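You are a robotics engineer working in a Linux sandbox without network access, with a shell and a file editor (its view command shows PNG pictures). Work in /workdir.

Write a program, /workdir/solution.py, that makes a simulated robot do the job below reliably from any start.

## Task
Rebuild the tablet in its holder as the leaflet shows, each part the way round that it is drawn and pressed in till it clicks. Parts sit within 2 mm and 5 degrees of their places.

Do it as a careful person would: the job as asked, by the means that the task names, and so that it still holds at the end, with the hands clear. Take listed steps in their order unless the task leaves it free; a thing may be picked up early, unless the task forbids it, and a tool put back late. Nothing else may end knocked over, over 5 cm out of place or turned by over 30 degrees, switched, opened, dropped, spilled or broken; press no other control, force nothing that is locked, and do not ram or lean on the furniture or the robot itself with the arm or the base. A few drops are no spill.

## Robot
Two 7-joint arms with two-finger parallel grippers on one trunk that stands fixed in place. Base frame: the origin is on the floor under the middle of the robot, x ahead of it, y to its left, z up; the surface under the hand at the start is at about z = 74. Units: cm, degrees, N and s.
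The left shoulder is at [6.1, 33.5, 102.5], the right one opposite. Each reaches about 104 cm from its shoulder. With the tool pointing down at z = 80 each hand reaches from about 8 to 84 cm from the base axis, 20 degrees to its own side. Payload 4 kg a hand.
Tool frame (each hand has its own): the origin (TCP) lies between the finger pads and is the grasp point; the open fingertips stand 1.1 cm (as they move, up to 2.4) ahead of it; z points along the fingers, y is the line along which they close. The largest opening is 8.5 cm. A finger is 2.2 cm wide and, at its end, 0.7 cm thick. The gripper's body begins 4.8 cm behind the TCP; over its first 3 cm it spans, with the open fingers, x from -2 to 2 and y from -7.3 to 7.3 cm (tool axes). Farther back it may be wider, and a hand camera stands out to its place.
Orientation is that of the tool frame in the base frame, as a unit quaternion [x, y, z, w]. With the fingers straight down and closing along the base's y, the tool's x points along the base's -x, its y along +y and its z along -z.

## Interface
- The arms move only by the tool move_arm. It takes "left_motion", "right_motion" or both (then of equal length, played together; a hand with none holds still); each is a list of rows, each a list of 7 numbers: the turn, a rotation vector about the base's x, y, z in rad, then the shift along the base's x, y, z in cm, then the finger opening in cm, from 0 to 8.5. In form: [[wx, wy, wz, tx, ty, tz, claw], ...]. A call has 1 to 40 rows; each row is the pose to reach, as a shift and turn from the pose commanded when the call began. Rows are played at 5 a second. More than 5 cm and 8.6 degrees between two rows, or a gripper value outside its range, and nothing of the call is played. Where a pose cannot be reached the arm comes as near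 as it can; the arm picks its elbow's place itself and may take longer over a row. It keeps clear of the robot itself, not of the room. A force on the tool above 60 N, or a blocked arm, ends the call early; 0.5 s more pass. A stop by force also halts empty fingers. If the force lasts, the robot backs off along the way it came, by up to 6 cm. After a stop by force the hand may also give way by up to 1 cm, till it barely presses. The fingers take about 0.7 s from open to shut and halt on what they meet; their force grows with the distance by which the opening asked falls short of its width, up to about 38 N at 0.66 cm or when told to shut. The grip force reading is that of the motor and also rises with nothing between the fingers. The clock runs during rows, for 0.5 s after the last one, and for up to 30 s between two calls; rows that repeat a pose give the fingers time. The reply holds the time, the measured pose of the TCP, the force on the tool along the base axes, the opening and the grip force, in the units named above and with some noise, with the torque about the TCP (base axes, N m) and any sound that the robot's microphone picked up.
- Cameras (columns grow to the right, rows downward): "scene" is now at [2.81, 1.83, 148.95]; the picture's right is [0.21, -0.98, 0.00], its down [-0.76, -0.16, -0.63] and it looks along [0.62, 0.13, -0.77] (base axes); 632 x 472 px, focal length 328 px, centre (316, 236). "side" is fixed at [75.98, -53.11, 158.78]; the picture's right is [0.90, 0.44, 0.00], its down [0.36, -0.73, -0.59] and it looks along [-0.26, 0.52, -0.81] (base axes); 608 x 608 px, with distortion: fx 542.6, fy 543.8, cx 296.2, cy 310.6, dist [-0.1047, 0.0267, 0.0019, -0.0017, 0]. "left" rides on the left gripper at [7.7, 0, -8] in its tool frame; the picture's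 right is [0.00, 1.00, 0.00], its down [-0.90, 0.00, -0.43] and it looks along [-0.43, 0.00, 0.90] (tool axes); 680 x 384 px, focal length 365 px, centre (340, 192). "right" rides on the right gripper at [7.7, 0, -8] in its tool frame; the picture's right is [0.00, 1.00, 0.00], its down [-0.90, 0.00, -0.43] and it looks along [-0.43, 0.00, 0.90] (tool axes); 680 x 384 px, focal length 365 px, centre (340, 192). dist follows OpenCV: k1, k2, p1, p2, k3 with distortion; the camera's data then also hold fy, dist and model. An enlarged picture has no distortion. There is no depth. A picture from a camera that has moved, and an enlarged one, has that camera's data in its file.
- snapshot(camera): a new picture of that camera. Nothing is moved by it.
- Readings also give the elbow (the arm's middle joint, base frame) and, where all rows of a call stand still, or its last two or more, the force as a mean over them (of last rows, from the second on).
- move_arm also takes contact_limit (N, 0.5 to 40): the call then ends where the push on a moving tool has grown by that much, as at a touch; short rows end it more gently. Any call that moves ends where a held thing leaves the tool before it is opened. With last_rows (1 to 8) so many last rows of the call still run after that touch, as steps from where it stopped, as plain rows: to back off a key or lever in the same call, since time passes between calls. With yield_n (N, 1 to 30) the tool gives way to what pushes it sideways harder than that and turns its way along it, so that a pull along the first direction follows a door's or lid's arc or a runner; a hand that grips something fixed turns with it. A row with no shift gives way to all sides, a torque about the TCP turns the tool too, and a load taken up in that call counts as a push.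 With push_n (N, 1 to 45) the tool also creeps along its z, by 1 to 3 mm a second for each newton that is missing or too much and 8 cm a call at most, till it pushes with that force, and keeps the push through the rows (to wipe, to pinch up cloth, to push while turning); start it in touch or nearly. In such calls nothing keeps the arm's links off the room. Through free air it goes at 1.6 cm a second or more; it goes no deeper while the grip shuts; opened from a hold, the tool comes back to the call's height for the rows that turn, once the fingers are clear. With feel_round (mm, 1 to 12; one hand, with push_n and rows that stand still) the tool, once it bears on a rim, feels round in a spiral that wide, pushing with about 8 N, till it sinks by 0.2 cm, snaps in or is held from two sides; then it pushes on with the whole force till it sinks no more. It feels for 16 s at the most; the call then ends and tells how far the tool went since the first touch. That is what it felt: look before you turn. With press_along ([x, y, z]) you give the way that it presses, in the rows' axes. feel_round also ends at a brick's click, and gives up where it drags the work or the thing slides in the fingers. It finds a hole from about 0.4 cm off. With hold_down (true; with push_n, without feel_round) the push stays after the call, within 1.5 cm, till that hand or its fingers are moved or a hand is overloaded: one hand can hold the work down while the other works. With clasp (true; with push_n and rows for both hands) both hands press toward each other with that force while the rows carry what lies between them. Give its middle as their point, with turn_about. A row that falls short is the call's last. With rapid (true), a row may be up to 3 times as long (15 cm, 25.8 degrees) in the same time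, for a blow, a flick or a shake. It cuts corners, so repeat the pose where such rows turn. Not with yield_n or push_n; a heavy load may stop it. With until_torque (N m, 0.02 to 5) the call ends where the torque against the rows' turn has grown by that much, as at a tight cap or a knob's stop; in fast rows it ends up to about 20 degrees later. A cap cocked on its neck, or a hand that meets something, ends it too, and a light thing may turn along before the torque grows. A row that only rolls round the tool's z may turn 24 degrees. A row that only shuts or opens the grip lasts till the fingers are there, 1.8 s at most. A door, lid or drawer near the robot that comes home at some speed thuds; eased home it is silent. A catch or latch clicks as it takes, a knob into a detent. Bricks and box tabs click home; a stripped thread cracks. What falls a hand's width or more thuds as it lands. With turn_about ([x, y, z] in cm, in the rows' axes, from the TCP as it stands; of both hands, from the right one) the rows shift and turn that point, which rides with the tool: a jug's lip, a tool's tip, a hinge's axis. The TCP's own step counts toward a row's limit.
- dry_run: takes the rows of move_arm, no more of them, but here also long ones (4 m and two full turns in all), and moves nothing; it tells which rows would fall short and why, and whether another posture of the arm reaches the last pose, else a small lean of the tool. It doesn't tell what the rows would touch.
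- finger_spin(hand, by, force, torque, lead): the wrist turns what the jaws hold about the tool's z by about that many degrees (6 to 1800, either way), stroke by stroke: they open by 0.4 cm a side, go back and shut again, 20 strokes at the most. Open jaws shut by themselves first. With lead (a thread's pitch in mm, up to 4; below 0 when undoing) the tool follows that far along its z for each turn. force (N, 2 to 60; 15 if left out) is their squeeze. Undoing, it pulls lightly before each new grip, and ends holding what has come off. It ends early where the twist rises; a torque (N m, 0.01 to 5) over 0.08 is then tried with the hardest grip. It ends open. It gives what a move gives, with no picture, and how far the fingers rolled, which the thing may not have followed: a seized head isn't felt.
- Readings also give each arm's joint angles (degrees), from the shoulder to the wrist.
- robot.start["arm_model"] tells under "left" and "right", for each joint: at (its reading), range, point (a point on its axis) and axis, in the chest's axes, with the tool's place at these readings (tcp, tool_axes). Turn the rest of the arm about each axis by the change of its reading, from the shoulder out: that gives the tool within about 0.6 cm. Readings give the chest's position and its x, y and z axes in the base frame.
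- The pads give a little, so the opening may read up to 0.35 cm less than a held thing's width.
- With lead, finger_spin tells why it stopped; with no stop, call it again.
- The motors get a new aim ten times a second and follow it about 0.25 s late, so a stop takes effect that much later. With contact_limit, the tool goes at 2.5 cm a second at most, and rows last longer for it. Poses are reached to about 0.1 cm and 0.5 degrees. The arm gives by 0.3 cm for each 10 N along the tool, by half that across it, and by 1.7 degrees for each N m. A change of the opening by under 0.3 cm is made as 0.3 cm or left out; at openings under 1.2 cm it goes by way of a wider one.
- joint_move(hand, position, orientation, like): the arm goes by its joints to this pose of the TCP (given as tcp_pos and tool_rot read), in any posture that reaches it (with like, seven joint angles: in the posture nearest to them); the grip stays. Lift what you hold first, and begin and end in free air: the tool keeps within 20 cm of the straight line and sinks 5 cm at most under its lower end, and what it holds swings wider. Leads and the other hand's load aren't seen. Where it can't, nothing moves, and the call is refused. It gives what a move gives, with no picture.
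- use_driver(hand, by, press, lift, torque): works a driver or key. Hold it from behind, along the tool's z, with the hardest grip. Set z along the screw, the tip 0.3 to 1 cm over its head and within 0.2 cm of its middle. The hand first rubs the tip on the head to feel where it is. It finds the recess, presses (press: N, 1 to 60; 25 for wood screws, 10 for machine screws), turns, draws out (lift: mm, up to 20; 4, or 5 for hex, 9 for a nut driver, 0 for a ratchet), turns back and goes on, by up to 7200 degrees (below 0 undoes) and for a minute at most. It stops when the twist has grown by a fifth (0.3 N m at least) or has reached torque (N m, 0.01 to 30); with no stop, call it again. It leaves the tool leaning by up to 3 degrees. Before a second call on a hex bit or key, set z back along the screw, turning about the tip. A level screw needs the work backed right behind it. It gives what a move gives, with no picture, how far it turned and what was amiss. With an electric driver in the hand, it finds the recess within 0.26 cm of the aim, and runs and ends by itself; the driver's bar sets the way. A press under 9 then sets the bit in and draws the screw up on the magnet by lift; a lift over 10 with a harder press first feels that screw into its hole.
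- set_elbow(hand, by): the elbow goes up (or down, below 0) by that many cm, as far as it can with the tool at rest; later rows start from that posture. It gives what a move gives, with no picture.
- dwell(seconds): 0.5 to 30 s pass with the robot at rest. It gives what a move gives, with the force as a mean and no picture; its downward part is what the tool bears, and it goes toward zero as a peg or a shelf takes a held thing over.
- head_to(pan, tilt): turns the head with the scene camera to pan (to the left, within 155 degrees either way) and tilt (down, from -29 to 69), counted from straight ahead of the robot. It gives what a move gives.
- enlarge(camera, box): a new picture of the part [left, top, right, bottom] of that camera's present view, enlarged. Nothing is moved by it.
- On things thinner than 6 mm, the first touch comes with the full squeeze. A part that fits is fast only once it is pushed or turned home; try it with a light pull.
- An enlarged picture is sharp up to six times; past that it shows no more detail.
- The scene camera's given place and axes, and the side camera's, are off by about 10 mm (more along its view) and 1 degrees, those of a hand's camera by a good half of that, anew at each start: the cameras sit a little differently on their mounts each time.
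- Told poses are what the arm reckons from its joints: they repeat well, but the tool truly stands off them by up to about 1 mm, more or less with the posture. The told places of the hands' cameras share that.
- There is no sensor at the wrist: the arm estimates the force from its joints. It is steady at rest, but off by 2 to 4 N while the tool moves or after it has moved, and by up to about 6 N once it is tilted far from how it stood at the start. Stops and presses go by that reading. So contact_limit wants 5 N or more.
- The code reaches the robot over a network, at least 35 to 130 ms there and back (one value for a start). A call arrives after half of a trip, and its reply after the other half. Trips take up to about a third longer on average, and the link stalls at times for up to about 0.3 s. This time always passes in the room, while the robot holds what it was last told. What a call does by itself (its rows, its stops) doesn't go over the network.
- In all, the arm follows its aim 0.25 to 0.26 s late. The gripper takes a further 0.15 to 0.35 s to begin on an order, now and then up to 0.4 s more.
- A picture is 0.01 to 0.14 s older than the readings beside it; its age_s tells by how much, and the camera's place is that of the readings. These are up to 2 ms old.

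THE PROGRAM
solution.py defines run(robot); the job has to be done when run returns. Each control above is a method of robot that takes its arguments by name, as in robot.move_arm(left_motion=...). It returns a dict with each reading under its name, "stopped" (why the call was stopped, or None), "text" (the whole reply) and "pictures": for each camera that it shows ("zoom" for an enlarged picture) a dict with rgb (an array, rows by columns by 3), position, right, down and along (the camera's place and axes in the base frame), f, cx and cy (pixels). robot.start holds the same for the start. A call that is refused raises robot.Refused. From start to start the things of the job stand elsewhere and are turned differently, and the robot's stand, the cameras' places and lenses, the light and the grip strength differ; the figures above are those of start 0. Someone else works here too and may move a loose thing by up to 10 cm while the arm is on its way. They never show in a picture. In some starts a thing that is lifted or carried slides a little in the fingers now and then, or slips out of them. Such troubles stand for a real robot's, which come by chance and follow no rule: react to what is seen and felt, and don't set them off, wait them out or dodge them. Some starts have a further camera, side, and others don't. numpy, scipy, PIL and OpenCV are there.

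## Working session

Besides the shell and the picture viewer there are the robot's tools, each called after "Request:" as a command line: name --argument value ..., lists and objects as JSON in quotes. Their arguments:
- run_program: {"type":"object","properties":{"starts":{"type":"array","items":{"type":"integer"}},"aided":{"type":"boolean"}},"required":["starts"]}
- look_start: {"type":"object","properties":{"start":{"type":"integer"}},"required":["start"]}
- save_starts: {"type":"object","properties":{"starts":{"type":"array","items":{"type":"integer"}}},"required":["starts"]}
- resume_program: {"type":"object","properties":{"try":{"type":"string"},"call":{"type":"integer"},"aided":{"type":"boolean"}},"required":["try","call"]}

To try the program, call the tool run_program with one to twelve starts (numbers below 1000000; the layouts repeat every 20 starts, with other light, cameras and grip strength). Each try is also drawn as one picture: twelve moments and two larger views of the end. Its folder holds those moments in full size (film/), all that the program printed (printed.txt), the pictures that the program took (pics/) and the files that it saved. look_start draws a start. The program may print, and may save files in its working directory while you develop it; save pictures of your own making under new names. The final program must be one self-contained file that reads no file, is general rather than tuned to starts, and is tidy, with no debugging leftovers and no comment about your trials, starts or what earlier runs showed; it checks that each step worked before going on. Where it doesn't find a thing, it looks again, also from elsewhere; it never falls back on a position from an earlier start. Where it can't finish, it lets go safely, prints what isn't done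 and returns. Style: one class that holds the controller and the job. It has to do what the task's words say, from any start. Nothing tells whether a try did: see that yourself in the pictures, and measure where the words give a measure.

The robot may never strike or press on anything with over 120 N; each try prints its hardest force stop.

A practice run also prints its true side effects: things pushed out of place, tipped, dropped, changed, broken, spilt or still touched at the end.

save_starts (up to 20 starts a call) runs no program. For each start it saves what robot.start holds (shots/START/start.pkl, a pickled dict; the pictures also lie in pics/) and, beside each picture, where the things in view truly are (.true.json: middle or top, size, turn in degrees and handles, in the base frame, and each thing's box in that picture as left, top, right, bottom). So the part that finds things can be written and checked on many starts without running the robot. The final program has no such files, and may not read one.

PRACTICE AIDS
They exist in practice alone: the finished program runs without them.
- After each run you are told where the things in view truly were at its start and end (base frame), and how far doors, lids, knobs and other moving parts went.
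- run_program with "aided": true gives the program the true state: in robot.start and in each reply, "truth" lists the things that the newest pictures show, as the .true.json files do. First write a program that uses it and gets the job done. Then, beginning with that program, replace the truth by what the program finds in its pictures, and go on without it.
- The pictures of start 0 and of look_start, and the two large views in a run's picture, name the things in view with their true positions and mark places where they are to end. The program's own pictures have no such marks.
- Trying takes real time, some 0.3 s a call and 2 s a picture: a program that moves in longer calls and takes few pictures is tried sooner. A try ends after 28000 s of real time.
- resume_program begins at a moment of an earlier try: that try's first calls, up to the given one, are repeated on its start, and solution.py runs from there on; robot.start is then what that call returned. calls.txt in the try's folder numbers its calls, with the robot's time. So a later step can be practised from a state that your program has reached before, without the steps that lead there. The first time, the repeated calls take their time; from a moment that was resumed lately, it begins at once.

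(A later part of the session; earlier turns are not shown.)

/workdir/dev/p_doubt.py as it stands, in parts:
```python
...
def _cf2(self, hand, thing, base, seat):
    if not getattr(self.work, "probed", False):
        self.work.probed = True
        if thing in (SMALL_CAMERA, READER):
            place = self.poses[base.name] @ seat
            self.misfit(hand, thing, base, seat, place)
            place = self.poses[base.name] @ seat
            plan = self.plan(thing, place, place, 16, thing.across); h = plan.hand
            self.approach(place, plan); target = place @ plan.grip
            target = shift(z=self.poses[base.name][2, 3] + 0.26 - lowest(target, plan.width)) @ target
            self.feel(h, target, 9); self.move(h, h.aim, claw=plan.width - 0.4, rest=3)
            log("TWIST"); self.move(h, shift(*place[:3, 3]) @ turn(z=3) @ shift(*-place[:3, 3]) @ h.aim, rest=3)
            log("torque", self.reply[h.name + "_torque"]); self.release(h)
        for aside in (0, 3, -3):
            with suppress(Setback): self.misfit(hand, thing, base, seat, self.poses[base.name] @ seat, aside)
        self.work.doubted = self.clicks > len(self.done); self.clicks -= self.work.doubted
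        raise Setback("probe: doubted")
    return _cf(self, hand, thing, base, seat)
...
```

```bash
cd /workdir && cat src/a_models.py && cat dev/build.py && cat dev/sum.py
```

```text
"""Rebuilds a tablet in its holder with two arms that are guided by their hand cameras.

Lengths are in cm, angles in degrees and poses are 4x4 matrices. A thing's own frame has
u to the right and v up as the leaflet draws it, and its origin under its middle.
"""
import itertools
from contextlib import suppress
from types import SimpleNamespace as Record

import cv2
import numpy as np
from scipy.optimize import least_squares
from scipy.spatial.transform import Rotation


# ---------------------------------------------------------------- poses

def shift(x=0.0, y=0.0, z=0.0):
    pose = np.eye(4)
    pose[:3, 3] = x, y, z
    return pose


def turn(x=0.0, y=0.0, z=0.0):
    pose = np.eye(4)
    pose[:3, :3] = Rotation.from_rotvec([x, y, z], degrees=True).as_matrix()
    return pose


def from_vector(vector):
    return shift(*vector[:3]) @ turn(*vector[3:])


def to_vector(pose):
    return np.r_[pose[:3, 3], Rotation.from_matrix(pose[:3, :3]).as_rotvec(degrees=True)]


def carry_points(pose, points):
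    return np.asarray(points, float) @ pose[:3, :3].T + pose[:3, 3]


def yaw_of(pose):
    return np.degrees(np.arctan2(pose[1, 0], pose[0, 0]))


def tilt_of(pose):
    return np.degrees(np.arccos(np.clip(pose[2, 2], -1, 1)))


def levelled(pose, height=None):
    return shift(*pose[:2, 3], pose[2, 3] if height is None else height) @ turn(z=yaw_of(pose))


inverse, norm = np.linalg.inv, np.linalg.norm


# ---------------------------------------------------------------- what the things look like

SILVER, GREY, DARK, BLACK = (195, 197, 200), (130, 131, 136), (65, 65, 68), (25, 25, 28)
GOLD, ORANGE, RED, CREAM = (215, 175, 75), (205, 125, 45), (195, 55, 50), (225, 220, 205)
BLUE, NAVY, GREEN, TEAL = (55, 88, 170), (40, 48, 85), (50, 122, 75), (65, 135, 115)


def box(u, v, width, depth, top, colour, corner=0.0, foot=None):
    """A rounded rectangle at the height `top`; with `foot` it has sides that reach down to there."""
    return Record(middle=np.array([u, v]), half=np.array([width, depth]) / 2, top=top,
                  colour=colour, corner=corner, foot=foot)


def disc(u, v, radius, top, colour, foot=None):
    return box(u, v, 2 * radius, 2 * radius, top, colour, radius, foot)


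def shield_shapes(width):
    holes = [disc(u * (width / 2 - 0.4), v, 0.06, 0.4, DARK) for u in (-1, 1) for v in (-0.6, 0.6)]
    return [box(0, 0, width, 2.0, 0.4, SILVER, 0.08, 0)] + holes


def camera_shapes(width, body, top, colour):
    return [box(0, 0, width, width, body, colour, 0.1, 0), disc(0, 0, 0.42 * width, top, DARK),
            disc(0, 0, 0.26 * width, top, NAVY), disc(0, 0, 0.105 * width, top, BLACK)]
import glob,sys
s=''.join(open(f).read() for f in sorted(glob.glob('/workdir/src/*.py')))
if 'final' in sys.argv: s=''.join(l for l in s.splitlines(True) if 'LOGR' not in l)
else: s+=open('/workdir/dev/debug.py').read()
for f in sys.argv[1:]:
    if f.endswith('.py'): s+=open(f).read()
open('/workdir/solution.py','w').write(s); compile(s,'solution.py','exec')
# usage: sum.py RUN  -> short digest of each start of a run
import sys,glob,re
for d in sorted(glob.glob('/workdir/runs/%03d_*'%int(sys.argv[1]))):
    try: L=open(d+'/log.txt').read().split('\n')
    except OSError: print(d,'no log'); continue
    print('==',d.split('/')[-1], [l.strip() for l in L if ' real ' in l]); step=''; row=[]
    for l in L:
        if ' STEP ' in l: step=' '.join(l.split()[2:-2])
        if '!!' in l or 'DRAW' in l or 'GAVE' in l or ('text:' in l and 'snap' not in l and 'stops so far' not in l): print('  ',step,'|',' '.join(l.split())[:170])
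        if ' slid ' in l:
            v=[float(x) for x in re.search(r'\[(.*?)\]',l)[1].split()]
            if max(map(abs,v[:3]))>0.05 or abs(v[5])>1.5: print('  ',step,'|',' '.join(l.split()))
        if ' CHECK ' in l:
            v=[float(x) for x in re.search(r'\[(.*?)\]',l)[1].split()]; row.append('%d/%.1f'%(round(100*(v[0]**2+v[1]**2)**.5),abs(v[3])))
        if ' STEP ' in l: row.append('|')
    print('  ',' '.join(row))
```

```bash
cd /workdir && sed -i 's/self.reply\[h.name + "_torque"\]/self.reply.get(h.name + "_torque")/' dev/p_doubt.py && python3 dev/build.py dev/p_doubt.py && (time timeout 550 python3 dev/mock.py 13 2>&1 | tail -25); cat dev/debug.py
```

```text
18 lines; [] ['The tablet is rebuilt.']
main board: probe: doubted
wide shield: probe: doubted
small shield: probe: doubted
large camera: probe: doubted
small camera: probe: doubted
vibration motor: probe: doubted
card reader: probe: doubted
antenna: probe: doubted
charging board: probe: doubted
headphone socket: probe: doubted
loudspeaker: probe: doubted
loudspeaker: probe: doubted
battery: probe: doubted
battery: probe: doubted
back cover: probe: doubted
white plate: probe: doubted
camera window: probe: doubted
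The tablet is rebuilt.
seated 17 of 17 t 2139.8000000001666


# ======== development hooks ========
import builtins, time as _time, pickle as _pickle
np.set_printoptions(precision=2, suppress=True, linewidth=220)
_LOG = open("log.txt", "w"); _VIEWS = []; _J = [None]
def log(*a):
    builtins.print("%6.1f" % _J[0].reply["time_s"], *a, file=_LOG); _LOG.flush()
def _v(p): return to_vector(p).round(2)
def _wrap(name, after):
    orig = getattr(Rebuild, name)
    def f(self, *a, **k):
        try: r = orig(self, *a, **k)
        except Setback as e:
            if name in ("play", "fit_part", "prepare"): log("  !!", name, e)
            if name == "play": _play(self, None, *a, **k)
            raise
        try: after(self, r, *a, **k)
        except Exception as e: log('  hook', name, repr(e))
        return r
    setattr(Rebuild, name, f)
_init = Rebuild.__init__
def _i(self, robot): _init(self, robot); _J[0] = self
Rebuild.__init__ = _i
_fit = fit
def fit(views, edges, pose, reach, spread):
    r = _fit(views, edges, pose, reach, spread)
    if edges is COVER.edges: log('   coverfit', _v(r[0]), '%.2f' % r[1])
    for v in views[-1:]:
        if getattr(v, "best", (0, 0, -1))[2] < r[1] or len(views) > 1: v.best = (edges, r[0], r[1], pose)
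    return r
_fu = fit_upright
def fit_upright(view, thing, pose, reach, spread):
    r = _fu(view, thing, pose, reach, spread)
    if getattr(view, "best", (0, 0, -1))[2] < r[1]: view.best = (thing.edges, r[0], r[1], pose)
    return r
def _look(self, v, hand, thing=None, pose=None, margin=0):
    import inspect
    v.tag = "%d %s %s %s" % (len(_VIEWS), inspect.stack()[2].function, hand.name[0], thing.name if thing else ""); v.t = self.reply["time_s"]
    _VIEWS.append(v); v.truth = list(_TRUTH)
    if thing is not None and thing.name == "back cover": log("   truth", [(t["centre"], t["yaw"], t["tilt"]) for t in _TRUTH if t["name"] == "back cover"])
    if VERBOSE > 1: log("      mount", _v(inverse(v.tool) @ v.told))
    for o in _VIEWS[-8:-7]: _VIEWS[-8] = Record(**_packed(o))
def _packed(v):
    d = dict(vars(v)); d.pop("changed", None)
    if v.rgb.ndim == 3: d["rgb"] = cv2.imencode(".jpg", v.rgb.astype(np.uint8), [1, 97, cv2.IMWRITE_JPEG_SAMPLING_FACTOR, cv2.IMWRITE_JPEG_SAMPLING_FACTOR_444])[1]; d["clear"] = cv2.imencode(".png", v.clear.astype(np.uint8))[1]
    return d
_wrap("look", _look)
def _play(self, r, hand, rows, **k):
    t = self.reply["text"]; extra = [l for l in t.split("\n") if l and not l.startswith(("left", "right", "time", "chest", "head", "stops so far", "stopped in"))]
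    if "short" in t: extra += [l for l in t.split("\n") if "short" in l]
    if extra: log("   text:", [e[:200] for e in extra])
    if VERBOSE:
        import inspect
        fn = [s.function for s in inspect.stack()[2:6] if s.function not in ("f", "move", "travel")][:1]
        log("     ", fn, hand.name[0], "err", self.tool(hand)[:3, 3] - hand.aim[:3, 3], "F", self.force(hand), "w", self.width(hand), self.reply[hand.name + "_grip_force"], "q", np.round(self.reply[hand.name + "_joint angles"]).astype(int))
VERBOSE = 1; STOP_AT_FAILURE = False
_wrap("play", _play)
_wrap("find_tablet", lambda s, r: log("tablet", _v(s.poses["tablet"])))
_wrap("calibrate", lambda s, r, h: log("eye", h.name, _v(h.eye), "tablet", _v(s.poses["tablet"])))
_se = Rebuild.solve_eye
def _solve(hand, sightings, tablet, floor=None):
    r = _se(hand, sightings, tablet, floor)
    if len(sightings) >= 5 or floor: log("  solve", _v(hand.eye), _v(r), floor)
    if floor:
        for t, s in sightings: log("      res", _v(inverse(r) @ t @ hand.eye @ s))
    return r
Rebuild.solve_eye = staticmethod(_solve)
_wrap("survey", lambda s, r, p, things: log("survey", p, {t.name: [(_v(q)[[0, 1, 2, 5]]).tolist() for q in s.loose[t.name]] for t in things}))
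_wrap("plan", lambda s, r, t, p, g, *a: log("PLAN", t.name, r and (r.hand.name, "cost %.1f" % r.cost, "w", r.width, "post", s.posture(r.hand, g @ r.grip)[0][3:])))
_wrap("measure", lambda s, r, h, t, p, o, level=1: log("  measured", _v(r), "z-floor %.2f" % (r[2, 3] - h.floor), "match %.2f" % _VIEWS[-1].best[2]))
_wrap("pick", lambda s, r, t, p, plan: log("  held", _v(plan.grip @ plan.hand.held), "match %.2f" % _VIEWS[-1].best[2], "w", s.width(plan.hand)))
_lah = Rebuild.look_at_held
def _lah2(s, h, t):
    old = h.held
    try: return _lah(s, h, t)
    finally: log("  slid", _v(inverse(old) @ h.held), "match %.2f" % getattr(_VIEWS[-1], "best", (0, 0, -1))[2], "w", s.width(h))
Rebuild.look_at_held = _lah2
_rf = Rebuild.refresh
def _rf2(s, h, b, *a):
    old = s.poses[b.name]; r = _rf(s, h, b, *a)
    if b is BOARD: return r
    log("  refresh", h.name[0], b.name, _v(inverse(old) @ r)[[0, 1, 2, 5]], "holder", _v(inverse(s.holder) @ r)[[0, 1, 5]] if b is TABLET else "", "match %.2f" % _VIEWS[-1].best[2]); return r
Rebuild.refresh = _rf2
_wrap("misfit", lambda s, r, *a: log("  CHECK", _v(inverse(r.place) @ r.pose)[[0, 1, 2, 5]], "match %.2f" % _VIEWS[-1].best[2], "" if r.face_up else "NOT FACE UP"))
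_wrap("draw", lambda s, r, h, p, way, c, d: log("  DRAW", (way @ p - p)[:2, 3], d))
_wrap("prepare", lambda s, r: None)
_wrap("press", lambda s, r, *a: log("  PRESS clicks", s.clicks, "of", len(s.done) + 1))
_wrap("free_spot", lambda s, r, *a: log("  RELAY", _v(inverse(s.poses["tablet"]) @ r)))
_wrap("fit_part", lambda s, r, *a: None)
for _n in ("pinch_cover", "carry_cover", "lay_cover"): _wrap(_n, lambda s, r, *a, _n=_n: log("  done", _n, [(h.name, _v(h.held)) for h in s.hands if h.held is not None]))
def _truth(name): return [(t["centre"], t["yaw"], t["tilt"]) for t in _TRUTH if name.split()[-1] in t["name"] and name.split()[0] in t["name"]]
def _kind(t, lie): return "UP" if lie is t else "EDGE" if lie.height > t.height else "DOWN"
def LOGREC(t, lie, score, match, new, ok, pose): log("     lie", _kind(t, lie), "%.2f %.2f new %.2f" % (score, match, new), int(ok), _v(pose).round(1))
def LOGRISE(stayed, rose): log("  rise: err stayed %.0f rose %.0f" % (stayed, rose), "ALONG" * int(stayed > 1.1 * rose + 3))
_ch = changes
def changes(*a):
    r = _ch(*a); log("  changes", [(round(float(p.area), 1), p.place[:2].round(1).tolist()) for p in sorted(r, key=lambda e: -e.area)[:5]]); return r
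_wrap("recognise", lambda s, r, t, p, radius, o: log("  RECOGNISE", p, r and (_kind(t, r[0]), _v(r[1])), "truth", _truth(t.name)))
_wrap("drag", lambda s, r, p, h, c: log("  DRAG", p[:3, 3], c))
_wrap("turn_over", lambda s, r, *a: log("  TIPPED"))
_wrap("clear_away", lambda s, r, *a: log("  CLEARED"))
_wrap("grips_by_room", lambda s, r, lie, p: log("  GRIPS", s.work.tries, [a + "%+.1f" % q[:2, 3].sum() for a, q in r], "half"))
_ds = Rebuild.do_step
def _state(s): return dict(poses=s.poses, loose=s.loose, done=len(s.done), clicks=s.clicks, holder=s.holder, hands=[dict(floor=h.floor, eye=h.eye, aim=h.aim, claw=h.claw, parked=h.parked) for h in s.hands])
def _ds2(s, step):
    log("STEP", len(s.done), step[0].name, "call", _CALLS[0]); _pickle.dump(_state(s), open("state%02d.pkl" % len(s.done), "wb"))
    if not _ds(s, step):
        log("GAVE UP", step[0].name); print("GAVE UP", step[0].name)
        if step[0] in (BOARD, COVER) or STOP_AT_FAILURE: return False
        s.clicks = len(s.done) + 1; s.poses[step[0].name] = s.poses[step[1].name] @ step[2]
    return True
Rebuild.do_step = _ds2
def restore(s, path):
    st = _pickle.load(open(path, "rb")); s.poses, s.loose, s.clicks = st["poses"], st["loose"], st["clicks"]; s.done = STEPS[:st["done"]]
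    s.holder = st.get("holder", s.poses["tablet"]); [s.loose.setdefault(t[0].name, []) for t in STEPS]
    for h in s.hands: h.floor = s.holder[2, 3]
    for h, d in zip(s.hands, st["hands"]): vars(h).update(d)
def print(*a): _PRINTED.append(" ".join(map(str, a)))
_PRINTED = []
_CALLS = [0]
class _Counted:
    def __init__(self, r): self._r = r; self.start = r.start; self.Refused = r.Refused
    def __getattr__(self, n):
        f = getattr(self._r, n)
        def g(**k):
            _CALLS[0] += 1; r = f(**k)
            if "truth" in r and r.get("pictures"): _TRUTH[:] = r["truth"]["things"] if isinstance(r["truth"], dict) else r["truth"]
            return r
        return g
_TRUTH = []
def main(robot): Rebuild(robot).run()
def run(robot):
    t0 = _time.time()
    try: main(_Counted(robot))
    except Exception as e:
        import traceback; log('!! CRASH', traceback.format_exc()); print('CRASH', repr(e))
    finally:
        builtins.print(len(_PRINTED), "lines;", [l for l in _PRINTED if "GAVE" in l or "CRASH" in l], _PRINTED[-1:])
        log("real", _time.time() - t0, "cpu", _time.process_time(), "views", len(_VIEWS))
        import resource; log('rss MB', resource.getrusage(0).ru_maxrss // 1024); out = [_packed(v) for v in _VIEWS]
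        _pickle.dump(out, open("views.pkl", "wb"))
real	4m8.867s
user	6m13.124s
sys	0m2.742s
```

```bash
cd /workdir && python3 dev/build.py dev/p_doubt.py && tail -24 solution.py && ps aux --sort=-%mem | head -5 && free -m
```

```text
        import resource; log('rss MB', resource.getrusage(0).ru_maxrss // 1024); out = [_packed(v) for v in _VIEWS]
        _pickle.dump(out, open("views.pkl", "wb"))

_cf = Rebuild.confirm
def _cf2(self, hand, thing, base, seat):
    if not getattr(self.work, "probed", False):
        self.work.probed = True
        if thing in (SMALL_CAMERA, READER):
            place = self.poses[base.name] @ seat
            self.misfit(hand, thing, base, seat, place)
            place = self.poses[base.name] @ seat
            plan = self.plan(thing, place, place, 16, thing.across); h = plan.hand
            self.approach(place, plan); target = place @ plan.grip
            target = shift(z=self.poses[base.name][2, 3] + 0.26 - lowest(target, plan.width)) @ target
            self.feel(h, target, 9); self.move(h, h.aim, claw=plan.width - 0.4, rest=3)
            log("TWIST"); self.move(h, shift(*place[:3, 3]) @ turn(z=3) @ shift(*-place[:3, 3]) @ h.aim, rest=3)
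            log("torque", self.reply.get(h.name + "_torque")); self.release(h)
        for aside in (0, 3, -3):
            with suppress(Setback): self.misfit(hand, thing, base, seat, self.poses[base.name] @ seat, aside)
        self.work.doubted = self.clicks > len(self.done); self.clicks -= self.work.doubted
        raise Setback("probe: doubted")
    return _cf(self, hand, thing, base, seat)
Rebuild.confirm = _cf2
ATTEMPTS = 6
USER       PID %CPU %MEM    VSZ   RSS TTY      STAT START   TIME COMMAND
root         1  0.5  0.3  66508 14748 ?        S<Ll 00:22   5:40 /process_api --firecracker-init --addr 0.0.0.0:2024 --max-ws-buffer-size 32768 --block-local-connections --log-vsock-port 5002 --control-vsock-port 5001 --listen-vsock-port 2024 --tcp-readiness-only --auth-required
agent    24956  0.0  0.1   7112  4152 ?        R    17:00   0:00 ps aux --sort=-%mem
agent      447  0.0  0.0   6016  3564 ?        Ss   00:23   0:01 bash /dev/fd/3
               total        used        free      shared  buff/cache   available
Mem:            3984         370        3578          13         291        3614
Swap:              0           0           0
```

Request:
run_program --starts '[55,61]' --aided true

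```text
start 55: the program ran to its end; ended at 3183 s after 2054 calls; force stops 0; side effects: none; picture: runs/040_start55/film.png
truly, at the start (base frame, cm): main board middle [78.3, 28.2, 75.7], turned -93.0 degrees; large camera middle [59.5, -22.3, 75.8], turned -92.0 degrees; small camera middle [54.1, -33.6, 75.8], turned -92.0 degrees; card reader middle [59.8, -39.1, 75.7], turned 4.0 degrees; vibration motor middle [48.4, -28.1, 75.7], turned -87.0 degrees; headphone socket middle [53.9, -22.4, 75.8], turned -86.0 degrees; charging board middle [48.5, -33.7, 75.7], turned -87.0 degrees; antenna module middle [59.6, -27.9, 75.7], turned 1.0 degrees; loudspeaker middle [48.3, -22.5, 75.8], turned -88.0 degrees; loudspeaker middle [48.6, -39.3, 75.8], turned -86.0 degrees; tablet battery middle [70.0, 33.6, 75.7], turned -92.0 degrees; tablet battery middle [69.4, 24.0, 75.7], turned -92.0 degrees; wide shield middle [59.7, -33.5, 75.7], turned 2.0 degrees; small shield middle [54.2, -39.2, 75.7], turned -92.0 degrees; back cover middle [83.5, -34.7, 77.0], turned -63.0 degrees; camera window middle [54.0, -28.0, 75.7], turned -91.0 degrees
truly, at the end (base frame, cm): main board middle [69.2, -2.2, 76.2], turned -90.0 degrees; large camera middle [69.4, 5.0, 76.3], turned -89.0 degrees; small camera middle [69.5, -9.0, 76.2], turned -90.0 degrees; card reader middle [66.9, 5.0, 76.2], turned -90.0 degrees; vibration motor middle [64.5, 5.0, 76.2], turned -85.0 degrees; headphone socket middle [69.5, -11.4, 76.2], turned -89.0 degrees; charging board middle [66.6, -11.2, 76.2], turned -92.0 degrees; antenna module middle [64.1, -11.0, 76.2], turned -89.0 degrees; loudspeaker middle [61.2, -11.0, 76.3], turned -90.0 degrees; loudspeaker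 middle [61.2, 5.0, 76.3], turned -90.0 degrees; tablet battery middle [63.5, -6.1, 76.2], turned -90.0 degrees; tablet battery middle [63.5, 0.1, 76.2], turned -90.0 degrees; wide shield middle [69.2, 0.4, 76.3], turned -90.0 degrees; small shield middle [69.2, -3.6, 76.3], turned -90.0 degrees; back cover middle [65.0, -3.0, 76.6], turned -90.0 degrees; camera window middle [69.5, 5.0, 77.0], turned -90.0 degrees
25 lines; ['GAVE UP charging board'] ['The tablet is rebuilt.']

start 61: the program ran to its end; ended at 2695 s after 1836 calls; force stops 0; side effects: none; picture: runs/040_start61/film.png
truly, at the start (base frame, cm): main board middle [66.3, 22.9, 75.7], turned -91.0 degrees; large camera middle [59.7, -21.0, 75.8], turned -83.0 degrees; small camera middle [56.1, -33.0, 75.8], turned -83.0 degrees; card reader middle [62.6, -37.5, 75.7], turned 13.0 degrees; vibration motor middle [49.6, -28.5, 75.7], turned -78.0 degrees; headphone socket middle [54.1, -22.0, 75.8], turned -77.0 degrees; charging board middle [50.6, -34.0, 75.7], turned -78.0 degrees; antenna module middle [60.6, -26.5, 75.7], turned 10.0 degrees; loudspeaker middle [48.6, -23.0, 75.8], turned -79.0 degrees; loudspeaker middle [51.6, -39.5, 75.8], turned -77.0 degrees; tablet battery middle [57.9, 27.9, 75.7], turned -90.0 degrees; tablet battery middle [57.6, 18.3, 75.7], turned -90.0 degrees; wide shield middle [61.6, -32.0, 75.7], turned 11.0 degrees; small shield middle [57.1, -38.5, 75.7], turned -83.0 degrees; back cover middle [78.3, -28.9, 77.0], turned -114.0 degrees; camera window middle [55.1, -27.5, 75.7], turned -82.0 degrees
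truly, at the end (base frame, cm): main board middle [69.2, -2.2, 76.2], turned -90.0 degrees; large camera middle [69.4, 5.0, 76.3], turned -90.0 degrees; small camera middle [69.5, -9.0, 76.2], turned -90.0 degrees; card reader middle [66.9, 5.0, 76.2], turned -88.0 degrees; vibration motor middle [64.5, 5.0, 76.2], turned -78.0 degrees; headphone socket middle [69.5, -11.4, 76.2], turned -88.0 degrees; charging board middle [66.6, -11.2, 76.2], turned -89.0 degrees; antenna module middle [64.1, -11.0, 76.2], turned -89.0 degrees; loudspeaker middle [61.2, -11.0, 76.3], turned -90.0 degrees; loudspeaker middle [61.2, 5.0, 76.3], turned -90.0 degrees; tablet battery middle [63.5, 0.1, 76.2], turned -90.0 degrees; wide shield middle [69.2, 0.4, 76.3], turned -90.0 degrees; small shield middle [69.2, -3.6, 76.3], turned -91.0 degrees; back cover middle [65.0, -3.0, 76.6], turned -90.0 degrees; camera window middle [69.4, 5.0, 77.0], turned -89.0 degrees; stand plate middle [62.8, -3.0, 77.0], turned -90.0 degrees
18 lines; [] ['The tablet is rebuilt.']
```

```bash
cd /workdir && python3 dev/sum.py 40 | cut -c1-220 | grep -v "probe: doubted"; cat src/b_zparts.py | sed -n 1,122p
```

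```text
== 040_start55 ['3182.5 real 3469.4658167362213 cpu 336.654039696 views 478']
   1 wide shield | 307.7 slid [ 0.06 -0. 0. -0. 0. 0.01] match 0.99 w 3.41
   1 wide shield | 312.7 slid [-0. 0.11 -0. 0. 0. 0.02] match 0.84 w 3.41
   4 small camera | 755.8 DRAW [ 0.01 -0.01] 0.35
   5 vibration motor | 889.5 slid [ 0.07 -0.07 0. -0. 0. 0. ] match 0.94 w 1.21
   8 charging board | 1351.7 slid [-0.08 -0.01 -0. -0. 0. 0. ] match 0.87 w 2.0
   8 charging board | 1356.1 slid [-0.01 0.07 0. -0. -0. 0. ] match 0.83 w 2.0
   8 charging board | 1440.5 !! play the right arm stopped: stopped in row 15 (right hand): the force on the tool changed by as much as was asked; the commanded pose now lies on the row's line
   8 charging board | 1446.5 DRAW [2.6 0. ] 0.5
   8 charging board | 1446.5 !! fit_part it lies so that it cannot be made out
   8 charging board | 1512.6 !! play the right arm stopped: stopped in row 15 (right hand): the force on the tool changed by as much as was asked; the commanded pose now lies on the row's line
   8 charging board | 1518.5 DRAW [ 1.84 -1.84] 0.5
   8 charging board | 1518.5 !! fit_part it lies so that it cannot be made out
   8 charging board | 1583.1 !! play the right arm stopped: stopped in row 15 (right hand): the force on the tool changed by as much as was asked; the commanded pose now lies on the row's line
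   8 charging board | 1589.0 DRAW [ 0. -2.6] 0.5
   8 charging board | 1589.0 !! fit_part it lies so that it cannot be made out
   8 charging board | 1654.2 !! play the right arm stopped: stopped in row 15 (right hand): the force on the tool changed by as much as was asked; the commanded pose now lies on the row's line
   8 charging board | 1660.1 DRAW [-2.6 0. ] 0.5
   8 charging board | 1660.1 !! fit_part it lies so that it cannot be made out
   8 charging board | 1721.6 !! play the right arm stopped: stopped in row 15 (right hand): the force on the tool changed by as much as was asked; the commanded pose now lies on the row's line
   8 charging board | 1727.5 DRAW [1.84 1.84] 0.5
   8 charging board | 1727.5 !! fit_part it lies so that it cannot be made out
   8 charging board | 1730.6 GAVE UP charging board
   11 loudspeaker | 2039.3 slid [ 0.06 0.02 -0. 0. 0. 0.01] match 0.93 w 2.2
   12 battery | 2174.2 !! play the left arm stopped: stopped in row 4 (left hand): the held thing left the tool; the commanded pose is now the measured one
   12 battery | 2174.2 !! fit_part the left arm stopped: stopped in row 4 (left hand): the held thing left the tool; the commanded pose is now the measured one
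   12 battery | 2231.8 text: ['heard: pop']
   13 battery | 2459.2 slid [ 0. -0.12 0. -0. 0. 0.13] match 0.94 w 5.39
   13 battery | 2481.4 text: ['heard: pop']
   14 back cover | 2755.2 DRAW [-1.46 -0.39] 0.35
   14 back cover | 2763.9 DRAW [0.01 0.15] 0.35
   14 back cover | 2792.9 !! play the right arm stopped: out of reach
   14 back cover | 2792.9 text: ['right hand out of reach, approached as far as the arm can: row 11 (row 11: joint 6, 7 at its end (1 is at the shoulder); short by 2.0 cm and 4.0 degrees)']
   16 camera window | 3048.0 slid [ 0.14 -0.04 -0. 0. 0. 0. ] match 0.97 w 2.0
   16 camera window | 3116.4 DRAW [-0.12 -0.04] 0.35
   | 1/0.2 4/0.2 5/0.2 1/0.2 7/0.2 2/0.2 | 3/0.4 2/0.1 3/0.2 3/0.2 4/0.1 2/0.2 | 2/1.0 1/0.6 1/0.6 2/0.5 5/0.6 1/0.6 | 2/0.7 1/0.7 1/1.1 1/0.9 6/0.8 5/1.1 | 1/4.0 4/0.0 2/0.1 1/0.2 2/0.2 1/0.0 7/0.0 1/0.1 | 6/0.0 2/0.0 0
== 040_start61 ['2695.0 real 3064.607580423355 cpu 220.367251485 views 420']
   0 main board | 146.0 slid [-0. -0.07 0. 0. 0. 0.28] match 0.97 w 2.59
   1 wide shield | 296.2 slid [ 0.1 0.03 0. -0. -0. -0.01] match 0.98 w 3.39
   2 small shield | 448.1 slid [ 0.04 0.06 0. 0. -0. -0. ] match 0.97 w 2.0
   3 large camera | 581.9 slid [ 0.1 -0.02 -0. 0. 0. 0. ] match 0.99 w 1.41
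   4 small camera | 741.7 DRAW [-0.03 0.03] 0.35
   7 antenna | 1193.8 slid [-0.05 -0.1 -0. 0. -0. 0. ] match 0.99 w 0.88
   9 headphone socket | 1460.8 slid [ 0.07 0.01 -0. 0. -0. -0. ] match 0.95 w 1.6
   10 loudspeaker | 1593.5 slid [ 0.06 0.02 -0. 0. 0. 0.01] match 0.93 w 2.21
   11 loudspeaker | 1740.0 slid [ 0.07 -0.03 -0. 0. 0. 0.01] match 0.94 w 2.21
   12 battery | 1875.5 slid [ 0.07 -0.03 0. -0. 0. 0.1 ] match 0.96 w 5.41
   13 battery | 2032.3 text: ['heard: pop']
   14 back cover | 2299.5 DRAW [-0.33 0.06] 0.35
   14 back cover | 2309.9 text: ['heard: pop']
   16 camera window | 2571.6 slid [ 0.06 0.02 -0. 0. -0. -0. ] match 0.95 w 2.0
   | 1/0.1 1/0.2 1/0.1 4/0.2 8/0.3 3/0.2 | 2/0.6 1/0.1 3/0.1 3/0.0 4/0.1 3/0.1 | 2/1.5 2/1.2 3/1.2 5/1.2 4/1.4 2/1.3 | 4/0.2 6/0.2 2/0.1 1/0.0 5/0.1 2/0.1 | 4/3.6 5/0.3 3/0.4 2/0.5 4/0.4 1/0.5 9/0.4 3/0.4 | 5/0.0 2/0.0 5


# ---------------------------------------------------------------- the tablet and its parts

def part(name, shapes, span=360, across="uv", low=-0.05, clear=0.3, presses=((0, 0),), spread=0.0,
         foot=0.0, likeness=0.72):
    """A kind of part, and how it is handled.

    span: the turn after which it looks the same; across: the axes along which the jaws may close;
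    low: the fingertips' height over its foot when they hold it; clear: their height over its base when
    they let go; presses: where to press it in; spread: the opening for drawing it along by its top;
    likeness: the least match of its edges that counts as finding it.
    """
    return Record(name=name, shapes=shapes, edges=edges_of(shapes), span=span, across=across, low=low,
                  clear=clear, presses=presses, spread=spread, foot=foot, likeness=likeness,
                  half=shapes[0].half, height=max(shape.top for shape in shapes))


def covers(thing, pose, place, margin):
    """Whether a place is within a margin of a thing's footprint."""
    return outside(thing.shapes[0], carry_points(inverse(pose), place)[:2]) < margin


def lies_of(thing):
    """The ways in which a part can lie, each as a kind of its own: face up, face down, and on an edge."""
    body, (width, depth), height = thing.shapes[0], 2 * thing.half, thing.height
    back = box(0, 0, width, depth, height, body.colour, body.corner, height - body.top)
    edges = [box(0, 0, length, body.top, tall, body.colour, 0, 0) for length, tall in {(width, depth), (depth, width)}
             if body.top > 0.15 * tall and length < 8]
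    return [thing, part(thing.name, [back], min(thing.span, 180), "vu" if depth < width else "uv"),
            *[part(thing.name, [edge], 180, "u") for edge in edges]]


def fit_upright(view, thing, pose, reach, spread):
    """The pose and match of a part that is face up."""
    if thing is SPEAKER:  # its holes would pass for edges, and its outline is lost against a dark rim
        return fit([without_dots(view, pose[:3, 3], 0.15)], inner_edges(thing), pose, reach, spread)
    return fit([view], thing.edges, pose, reach, spread)


def candidates(view, thing, place, radius):
    """Guesses at a part round a place, lying any way up or leaning on something, as (lie, score, pose)."""
    lies, slopes = lies_of(thing), [turn(*45 * turn(z=angle)[:3, 0]) for angle in range(0, 360, 45)]
    if thing is COVER:
        lies, slopes = [thing], []
    level = [(lie, *entry) for lie in lies for entry in search([view], lie.shapes, place, radius, lie.span)[:2]]
    leaning = [(thing, *search([view], thing.shapes, place, 1.4 * radius, thing.span, slope)[0]) for slope in slopes]
    return [entry for entry in level + sorted(leaning, key=lambda entry: -entry[1])[:2] if entry[1] > 0.3]


def block_round(thing, pose):
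    """The upright block that a tilted part fills, with some room below it, and that block's pose."""
    corners = carry_points(inverse(levelled(pose)) @ pose, corners_of(thing, 0))
    low, high = corners.min(0) - (0, 0, 0.3), corners.max(0)
    width, depth, height = high - low
    block = part(thing.name, [box(0, 0, width, depth, (height + thing.height + 0.3) / 2, GREY)])
    return block, levelled(pose) @ shift(*(low + high)[:2] / 2, low[2])


BOARD = part("main board", [
    box(0, 0, 11.2, 2.6, 0.12, GREEN, 0.1), box(4.3, 0, 0.8, 1.6, 0.35, CREAM),
    box(-2.6, 0, 3.03, 1.63, 0.4, GOLD), box(-2.6, 0, 2.7, 1.3, 0.41, DARK),
    box(1.4, 0, 1.83, 1.63, 0.4, GOLD), box(1.4, 0, 1.5, 1.3, 0.41, DARK)],
    across="v", low=-0.3, clear=0.42, presses=((-0.4, 0), (-2.6, 0), (1.4, 0)), spread=3.3)
WIDE_SHIELD = part("wide shield", shield_shapes(3.4), 180, clear=0.36)
SMALL_SHIELD = part("small shield", shield_shapes(2.2), 180, "v", clear=0.36)
LARGE_CAMERA = part("large camera", camera_shapes(1.4, 0.48, 0.6, SILVER), 90, "u", 0.02)
SMALL_CAMERA = part("small camera", camera_shapes(1.0, 0.4, 0.5, GOLD), 90, "u")
MOTOR = part("vibration motor", [disc(0, 0, 0.6, 0.4, SILVER, 0), disc(0, 0, 0.42, 0.4, RED)], 1)
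READER = part("card reader", [
    box(0, 0, 2.23, 1.43, 0.28, CREAM, 0.1, 0), box(0, 0, 2.02, 1.22, 0.38, SILVER),
    *[box(u, v, 0.5, 0.14, 0.4, DARK) for u in (-0.5, 0.5) for v in (-0.26, 0.26)]], 180, "v", -0.17)
ANTENNA = part("antenna", [
    box(0, 0, 2.4, 0.9, 0.4, ORANGE, 0.1, 0), *[box(0.3 * k, 0, 0.13, 0.66, 0.4, GOLD) for k in range(-3, 4)]],
    180, "v")
CHARGER = part("charging board", [
    box(0, 0, 2.4, 2.0, 0.12, BLUE, 0.1), box(-0.6, 0, 0.7, 1.9, 0.46, DARK),
    box(0.73, 0, 0.84, 0.84, 0.42, SILVER, 0.1)], across="v", low=-0.25)
SOCKET = part("headphone socket", [
    box(0, 0, 1.6, 1.2, 0.55, BLUE, 0.1, 0), box(0.52, 0, 0.48, 1.08, 0.55, SILVER),
    *[box(u, 0, 0.16, 0.28, 0.55, GOLD) for u in (-0.6, -0.3, 0)]], low=0.08, clear=0.44)
SPEAKER = part("loudspeaker", [
    box(0, 0, 2.2, 3.0, 0.6, DARK, 0.25, 0), box(0, 0, 1.8, 2.6, 0.6, GREY, 0.25)], 180, "u", 0.12, 0.44)
BATTERY = part("battery", [
    box(0, 0, 5.42, 7.42, 0.46, DARK, 0.1, 0.04), box(0, 3.22, 5.26, 0.82, 0.5, GOLD),
    box(0, -2.52, 3.0, 1.22, 0.5, SILVER)],
    across="u", low=0.0, clear=0.54, presses=((0, 0), (0, 2), (0, -2)), spread=3.3)
PLATE = part("white plate", [
    box(0, 0, 9.0, 2.6, 0.4, CREAM, 0.3, 0), *[box(0.4 * k, 0, 0.12, 1.8, 0.4, GREY) for k in range(-3, 4)]],
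    180, "v", clear=0.25, presses=((0, 0), (-3, 0), (3, 0)), spread=6.0)
WINDOW = part("camera window", [
    box(0, 0, 2.0, 2.0, 0.4, SILVER, 0.4, 0), disc(0, 0, 0.7, 0.4, BLACK)], 90, clear=0.25)
COVER = part("back cover", [  # its origin lies on its upper face
    box(0, 0, 20.36, 12.56, -0.05, TEAL, 0.9), disc(-8, 4.4, 0.6, 0, DARK), box(0, -2.2, 8.8, 2.4, 0, (55, 105, 92))],
    presses=((0, 0.6), (-5, 1), (5, 1)), spread=8.5, foot=-0.65, likeness=0.55)
for ribbed in (ANTENNA, PLATE):  # evenly spaced ribs would also match one rib further on
    ribbed.edges = edges_of([*ribbed.shapes[:2], ribbed.shapes[-1]])
THICKNESS, NEAR_EDGE, FAR_EDGE = 0.65, np.array([0, -6.1, -0.65]), np.array([0, 6.28, -0.5])

POCKETS = [(BOARD, -0.8, 4.2), (LARGE_CAMERA, -8, 4.4), (SMALL_CAMERA, 6, 4.5), (MOTOR, -8, -0.5),
           (READER, -8, 1.9), (ANTENNA, 8, -0.9), (CHARGER, 8.2, 1.6), (SOCKET, 8.4, 4.5),
           (SPEAKER, -8, -3.8), (SPEAKER, 8, -3.8), (BATTERY, -3.1, -1.5), (BATTERY, 3.1, -1.5)]
FLOOR = box(0, 0, 19.8, 12.0, 0, (150, 152, 152), 0.6)
TRACES = [box(u, -0.7, 0.25, 6.0, 0, ORANGE) for u in (-6.4, 6.4)]
MARKS = [box(u, v, 0.53, 0.28, 0, GOLD) for _, u, v in POCKETS]
SCREWS = [disc(u, v, 0.15, 0.02, (230, 230, 230))
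          for u, v in ((-6.6, 1), (-9.3, 0.4), (-6.6, -5.2), (0, -5.6), (6.6, -5.2), (6.4, 3), (9.4, 3.3))]
TABLET = part("tablet", [
    box(0, 0, 21.2, 13.4, 0, ORANGE), box(0, 0, 20.4, 12.6, 0.37, DARK, 0.9), FLOOR, *TRACES,
    *[box(u, v, *(2 * p.half + rim), 0, colour) for p, u, v in POCKETS for rim, colour in ((0.3, DARK), (0, GREY))],
    *MARKS])
TABLET.edges = edges_of([FLOOR, *TRACES, *MARKS, *SCREWS])[len(edges_of([FLOOR])):]
TABLET.edges = TABLET.edges[(abs(abs(TABLET.edges[:, 0]) - 6.4) > 0.1) | (abs(TABLET.edges[:, 4]) < 0.99)]

# The leaflet's steps: a part, what it goes into, and its place there.
STEPS = [(thing, TABLET, shift(u, v)) for thing, u, v in POCKETS]
STEPS[1:1] = [(WIDE_SHIELD, BOARD, shift(-2.6, 0, 0.12)), (SMALL_SHIELD, BOARD, shift(1.4, 0, 0.12))]
STEPS += [(COVER, TABLET, shift(z=0.87)), (PLATE, COVER, shift(0, -2.2)), (WINDOW, COVER, shift(-8, 4.4))]
KINDS = list({thing.name: thing for thing, _, _ in STEPS}.values())

STAND, PEDESTAL, MAT, TABLE = 1.3, -0.45, -1.37, -1.95  # where loose parts lie, from the tablet's floor
DETENT = 0.1                                # a part lies this high in its place until it is pressed in
```

```bash
cd /workdir && cat dev/lg.sh && grep -n -v "^ *[0-9.]* *\[" runs/040_start55/log.txt | awk -F: '{print}' | awk '{t=$2+0; if ($1 ~ /:$/) t=$2; print}' | grep -E "^[0-9]+: *(13[6-9][0-9]|14[0-4][0-9])\." | cut -c1-200
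```

```text
#!/bin/bash
# usage: lg.sh RUN:START T0 T1 [width]
n=${1%%:*}; st=${1#*:}; awk -v a=$2 -v b=$3 '$1>=a && $1<=b' /workdir/runs/$(printf %03d $n)_*start$st/log.txt | sed -E "s/np.float64//g; s/ +/ /g; s/\['([a-z_]+)'\]/\1/; s/\[ /[/g; s/ \]/]/g" | cut -c1-${4:-105}
966:1364.2   refresh r tablet [-0.01  0.01  0.02  0.01] holder [-0.02  0.02 -0.01] match 0.97
967:1364.2   CHECK [ 0.02  0.02 -0.   -1.81] match 0.94 
972:1370.9    text: ['heard: snap']
976:1373.6   PRESS clicks 9 of 9
978:1374.6   refresh r tablet [ 0.01 -0.   -0.01  0.01] holder [-0.    0.01  0.  ] match 0.97
979:1374.6   CHECK [-0.03  0.01 -0.   -1.18] match 0.89 
981:1375.9   refresh r tablet [ 0.01 -0.01  0.   -0.04] holder [ 0.    0.01 -0.04] match 0.98
982:1375.9   CHECK [-0.02 -0.   -0.    0.39] match 0.85 
984:1377.4   refresh r tablet [-0.03  0.01  0.01  0.03] holder [-0.03  0.02 -0.01] match 0.99
985:1377.4   CHECK [-0.01 -0.01  0.   -1.07] match 0.84 
986:1377.4   !! fit_part probe: doubted
991:1389.0   changes [(4.6, [48.9, -33.8]), (2.5, [65.9, -10.9]), (2.4, [59.1, 0.7]), (0.8, [59.0, 5.7]), (0.7, [59.2, -4.5])]
994:1392.5      lie UP 0.69 0.98 new 0.00 0 [ 66.8 -11.1  75.9   0.    0.  -90.3]
995:1392.5      lie UP 0.35 0.75 new 0.00 0 [ 66.  -11.9  76.    0.    0.    1.8]
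996:1392.5      lie DOWN 0.43 0.95 new 0.00 0 [ 66.8 -11.1  75.9  -8.7 -10.5  88.2]
997:1392.5      lie UP 0.44 0.83 new 0.00 0 [ 66.7 -11.1  75.8 -12.3  -0.4 -91.1]
998:1392.5      lie UP 0.43 0.81 new 0.00 0 [ 66.7 -11.   76.4  19.4   6.4 -87.3]
999:1392.5   RECOGNISE [ 65.84 -11.09  76.26] None truth [([66.6, -11.1, 76.2], -92.0, 0)]
1003:1408.4   RECOGNISE [59.22  0.29 76.26] None truth [([66.6, -11.1, 76.2], -92.0, 0)]
1007:1419.5      lie UP 0.69 0.98 new 0.00 0 [ 66.7 -11.1  76.1  -0.    0.  -88.8]
1008:1419.5      lie UP 0.36 0.79 new 0.00 0 [ 65.9 -11.9  76.4   0.    0.    2.1]
1009:1419.5      lie DOWN 0.43 1.00 new 0.00 0 [ 66.7 -11.2  76.8   0.    0.   90.7]
1010:1419.5      lie UP 0.45 0.86 new 0.00 0 [ 66.8 -11.   76.1   3.1  11.3 -92.9]
1011:1419.5      lie UP 0.45 0.86 new 0.00 0 [ 66.7 -11.1  76.7   3.9   5.6 -91.4]
1012:1419.5   RECOGNISE [ 66.74 -11.11  76.26] None truth [([66.6, -11.1, 76.2], -92.0, 0)]
1015:1429.4   RECOGNISE [59.31 -4.84 76.26] None truth [([66.6, -11.1, 76.2], -92.0, 0)]
1017:1432.7 survey [ 66.74 -11.11  76.63] {'charging board': []}
1019:1440.5   !! play the right arm stopped: stopped in row 15 (right hand): the force on the tool changed by as much as was asked; the commanded pose now lies on the row's line, as far along as the t
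1024:1446.5   DRAW [2.6 0. ] 0.5
1025:1446.5   DRAG [ 65.84 -11.09  76.26] 0
1026:1446.5   !! fit_part it lies so that it cannot be made out
```

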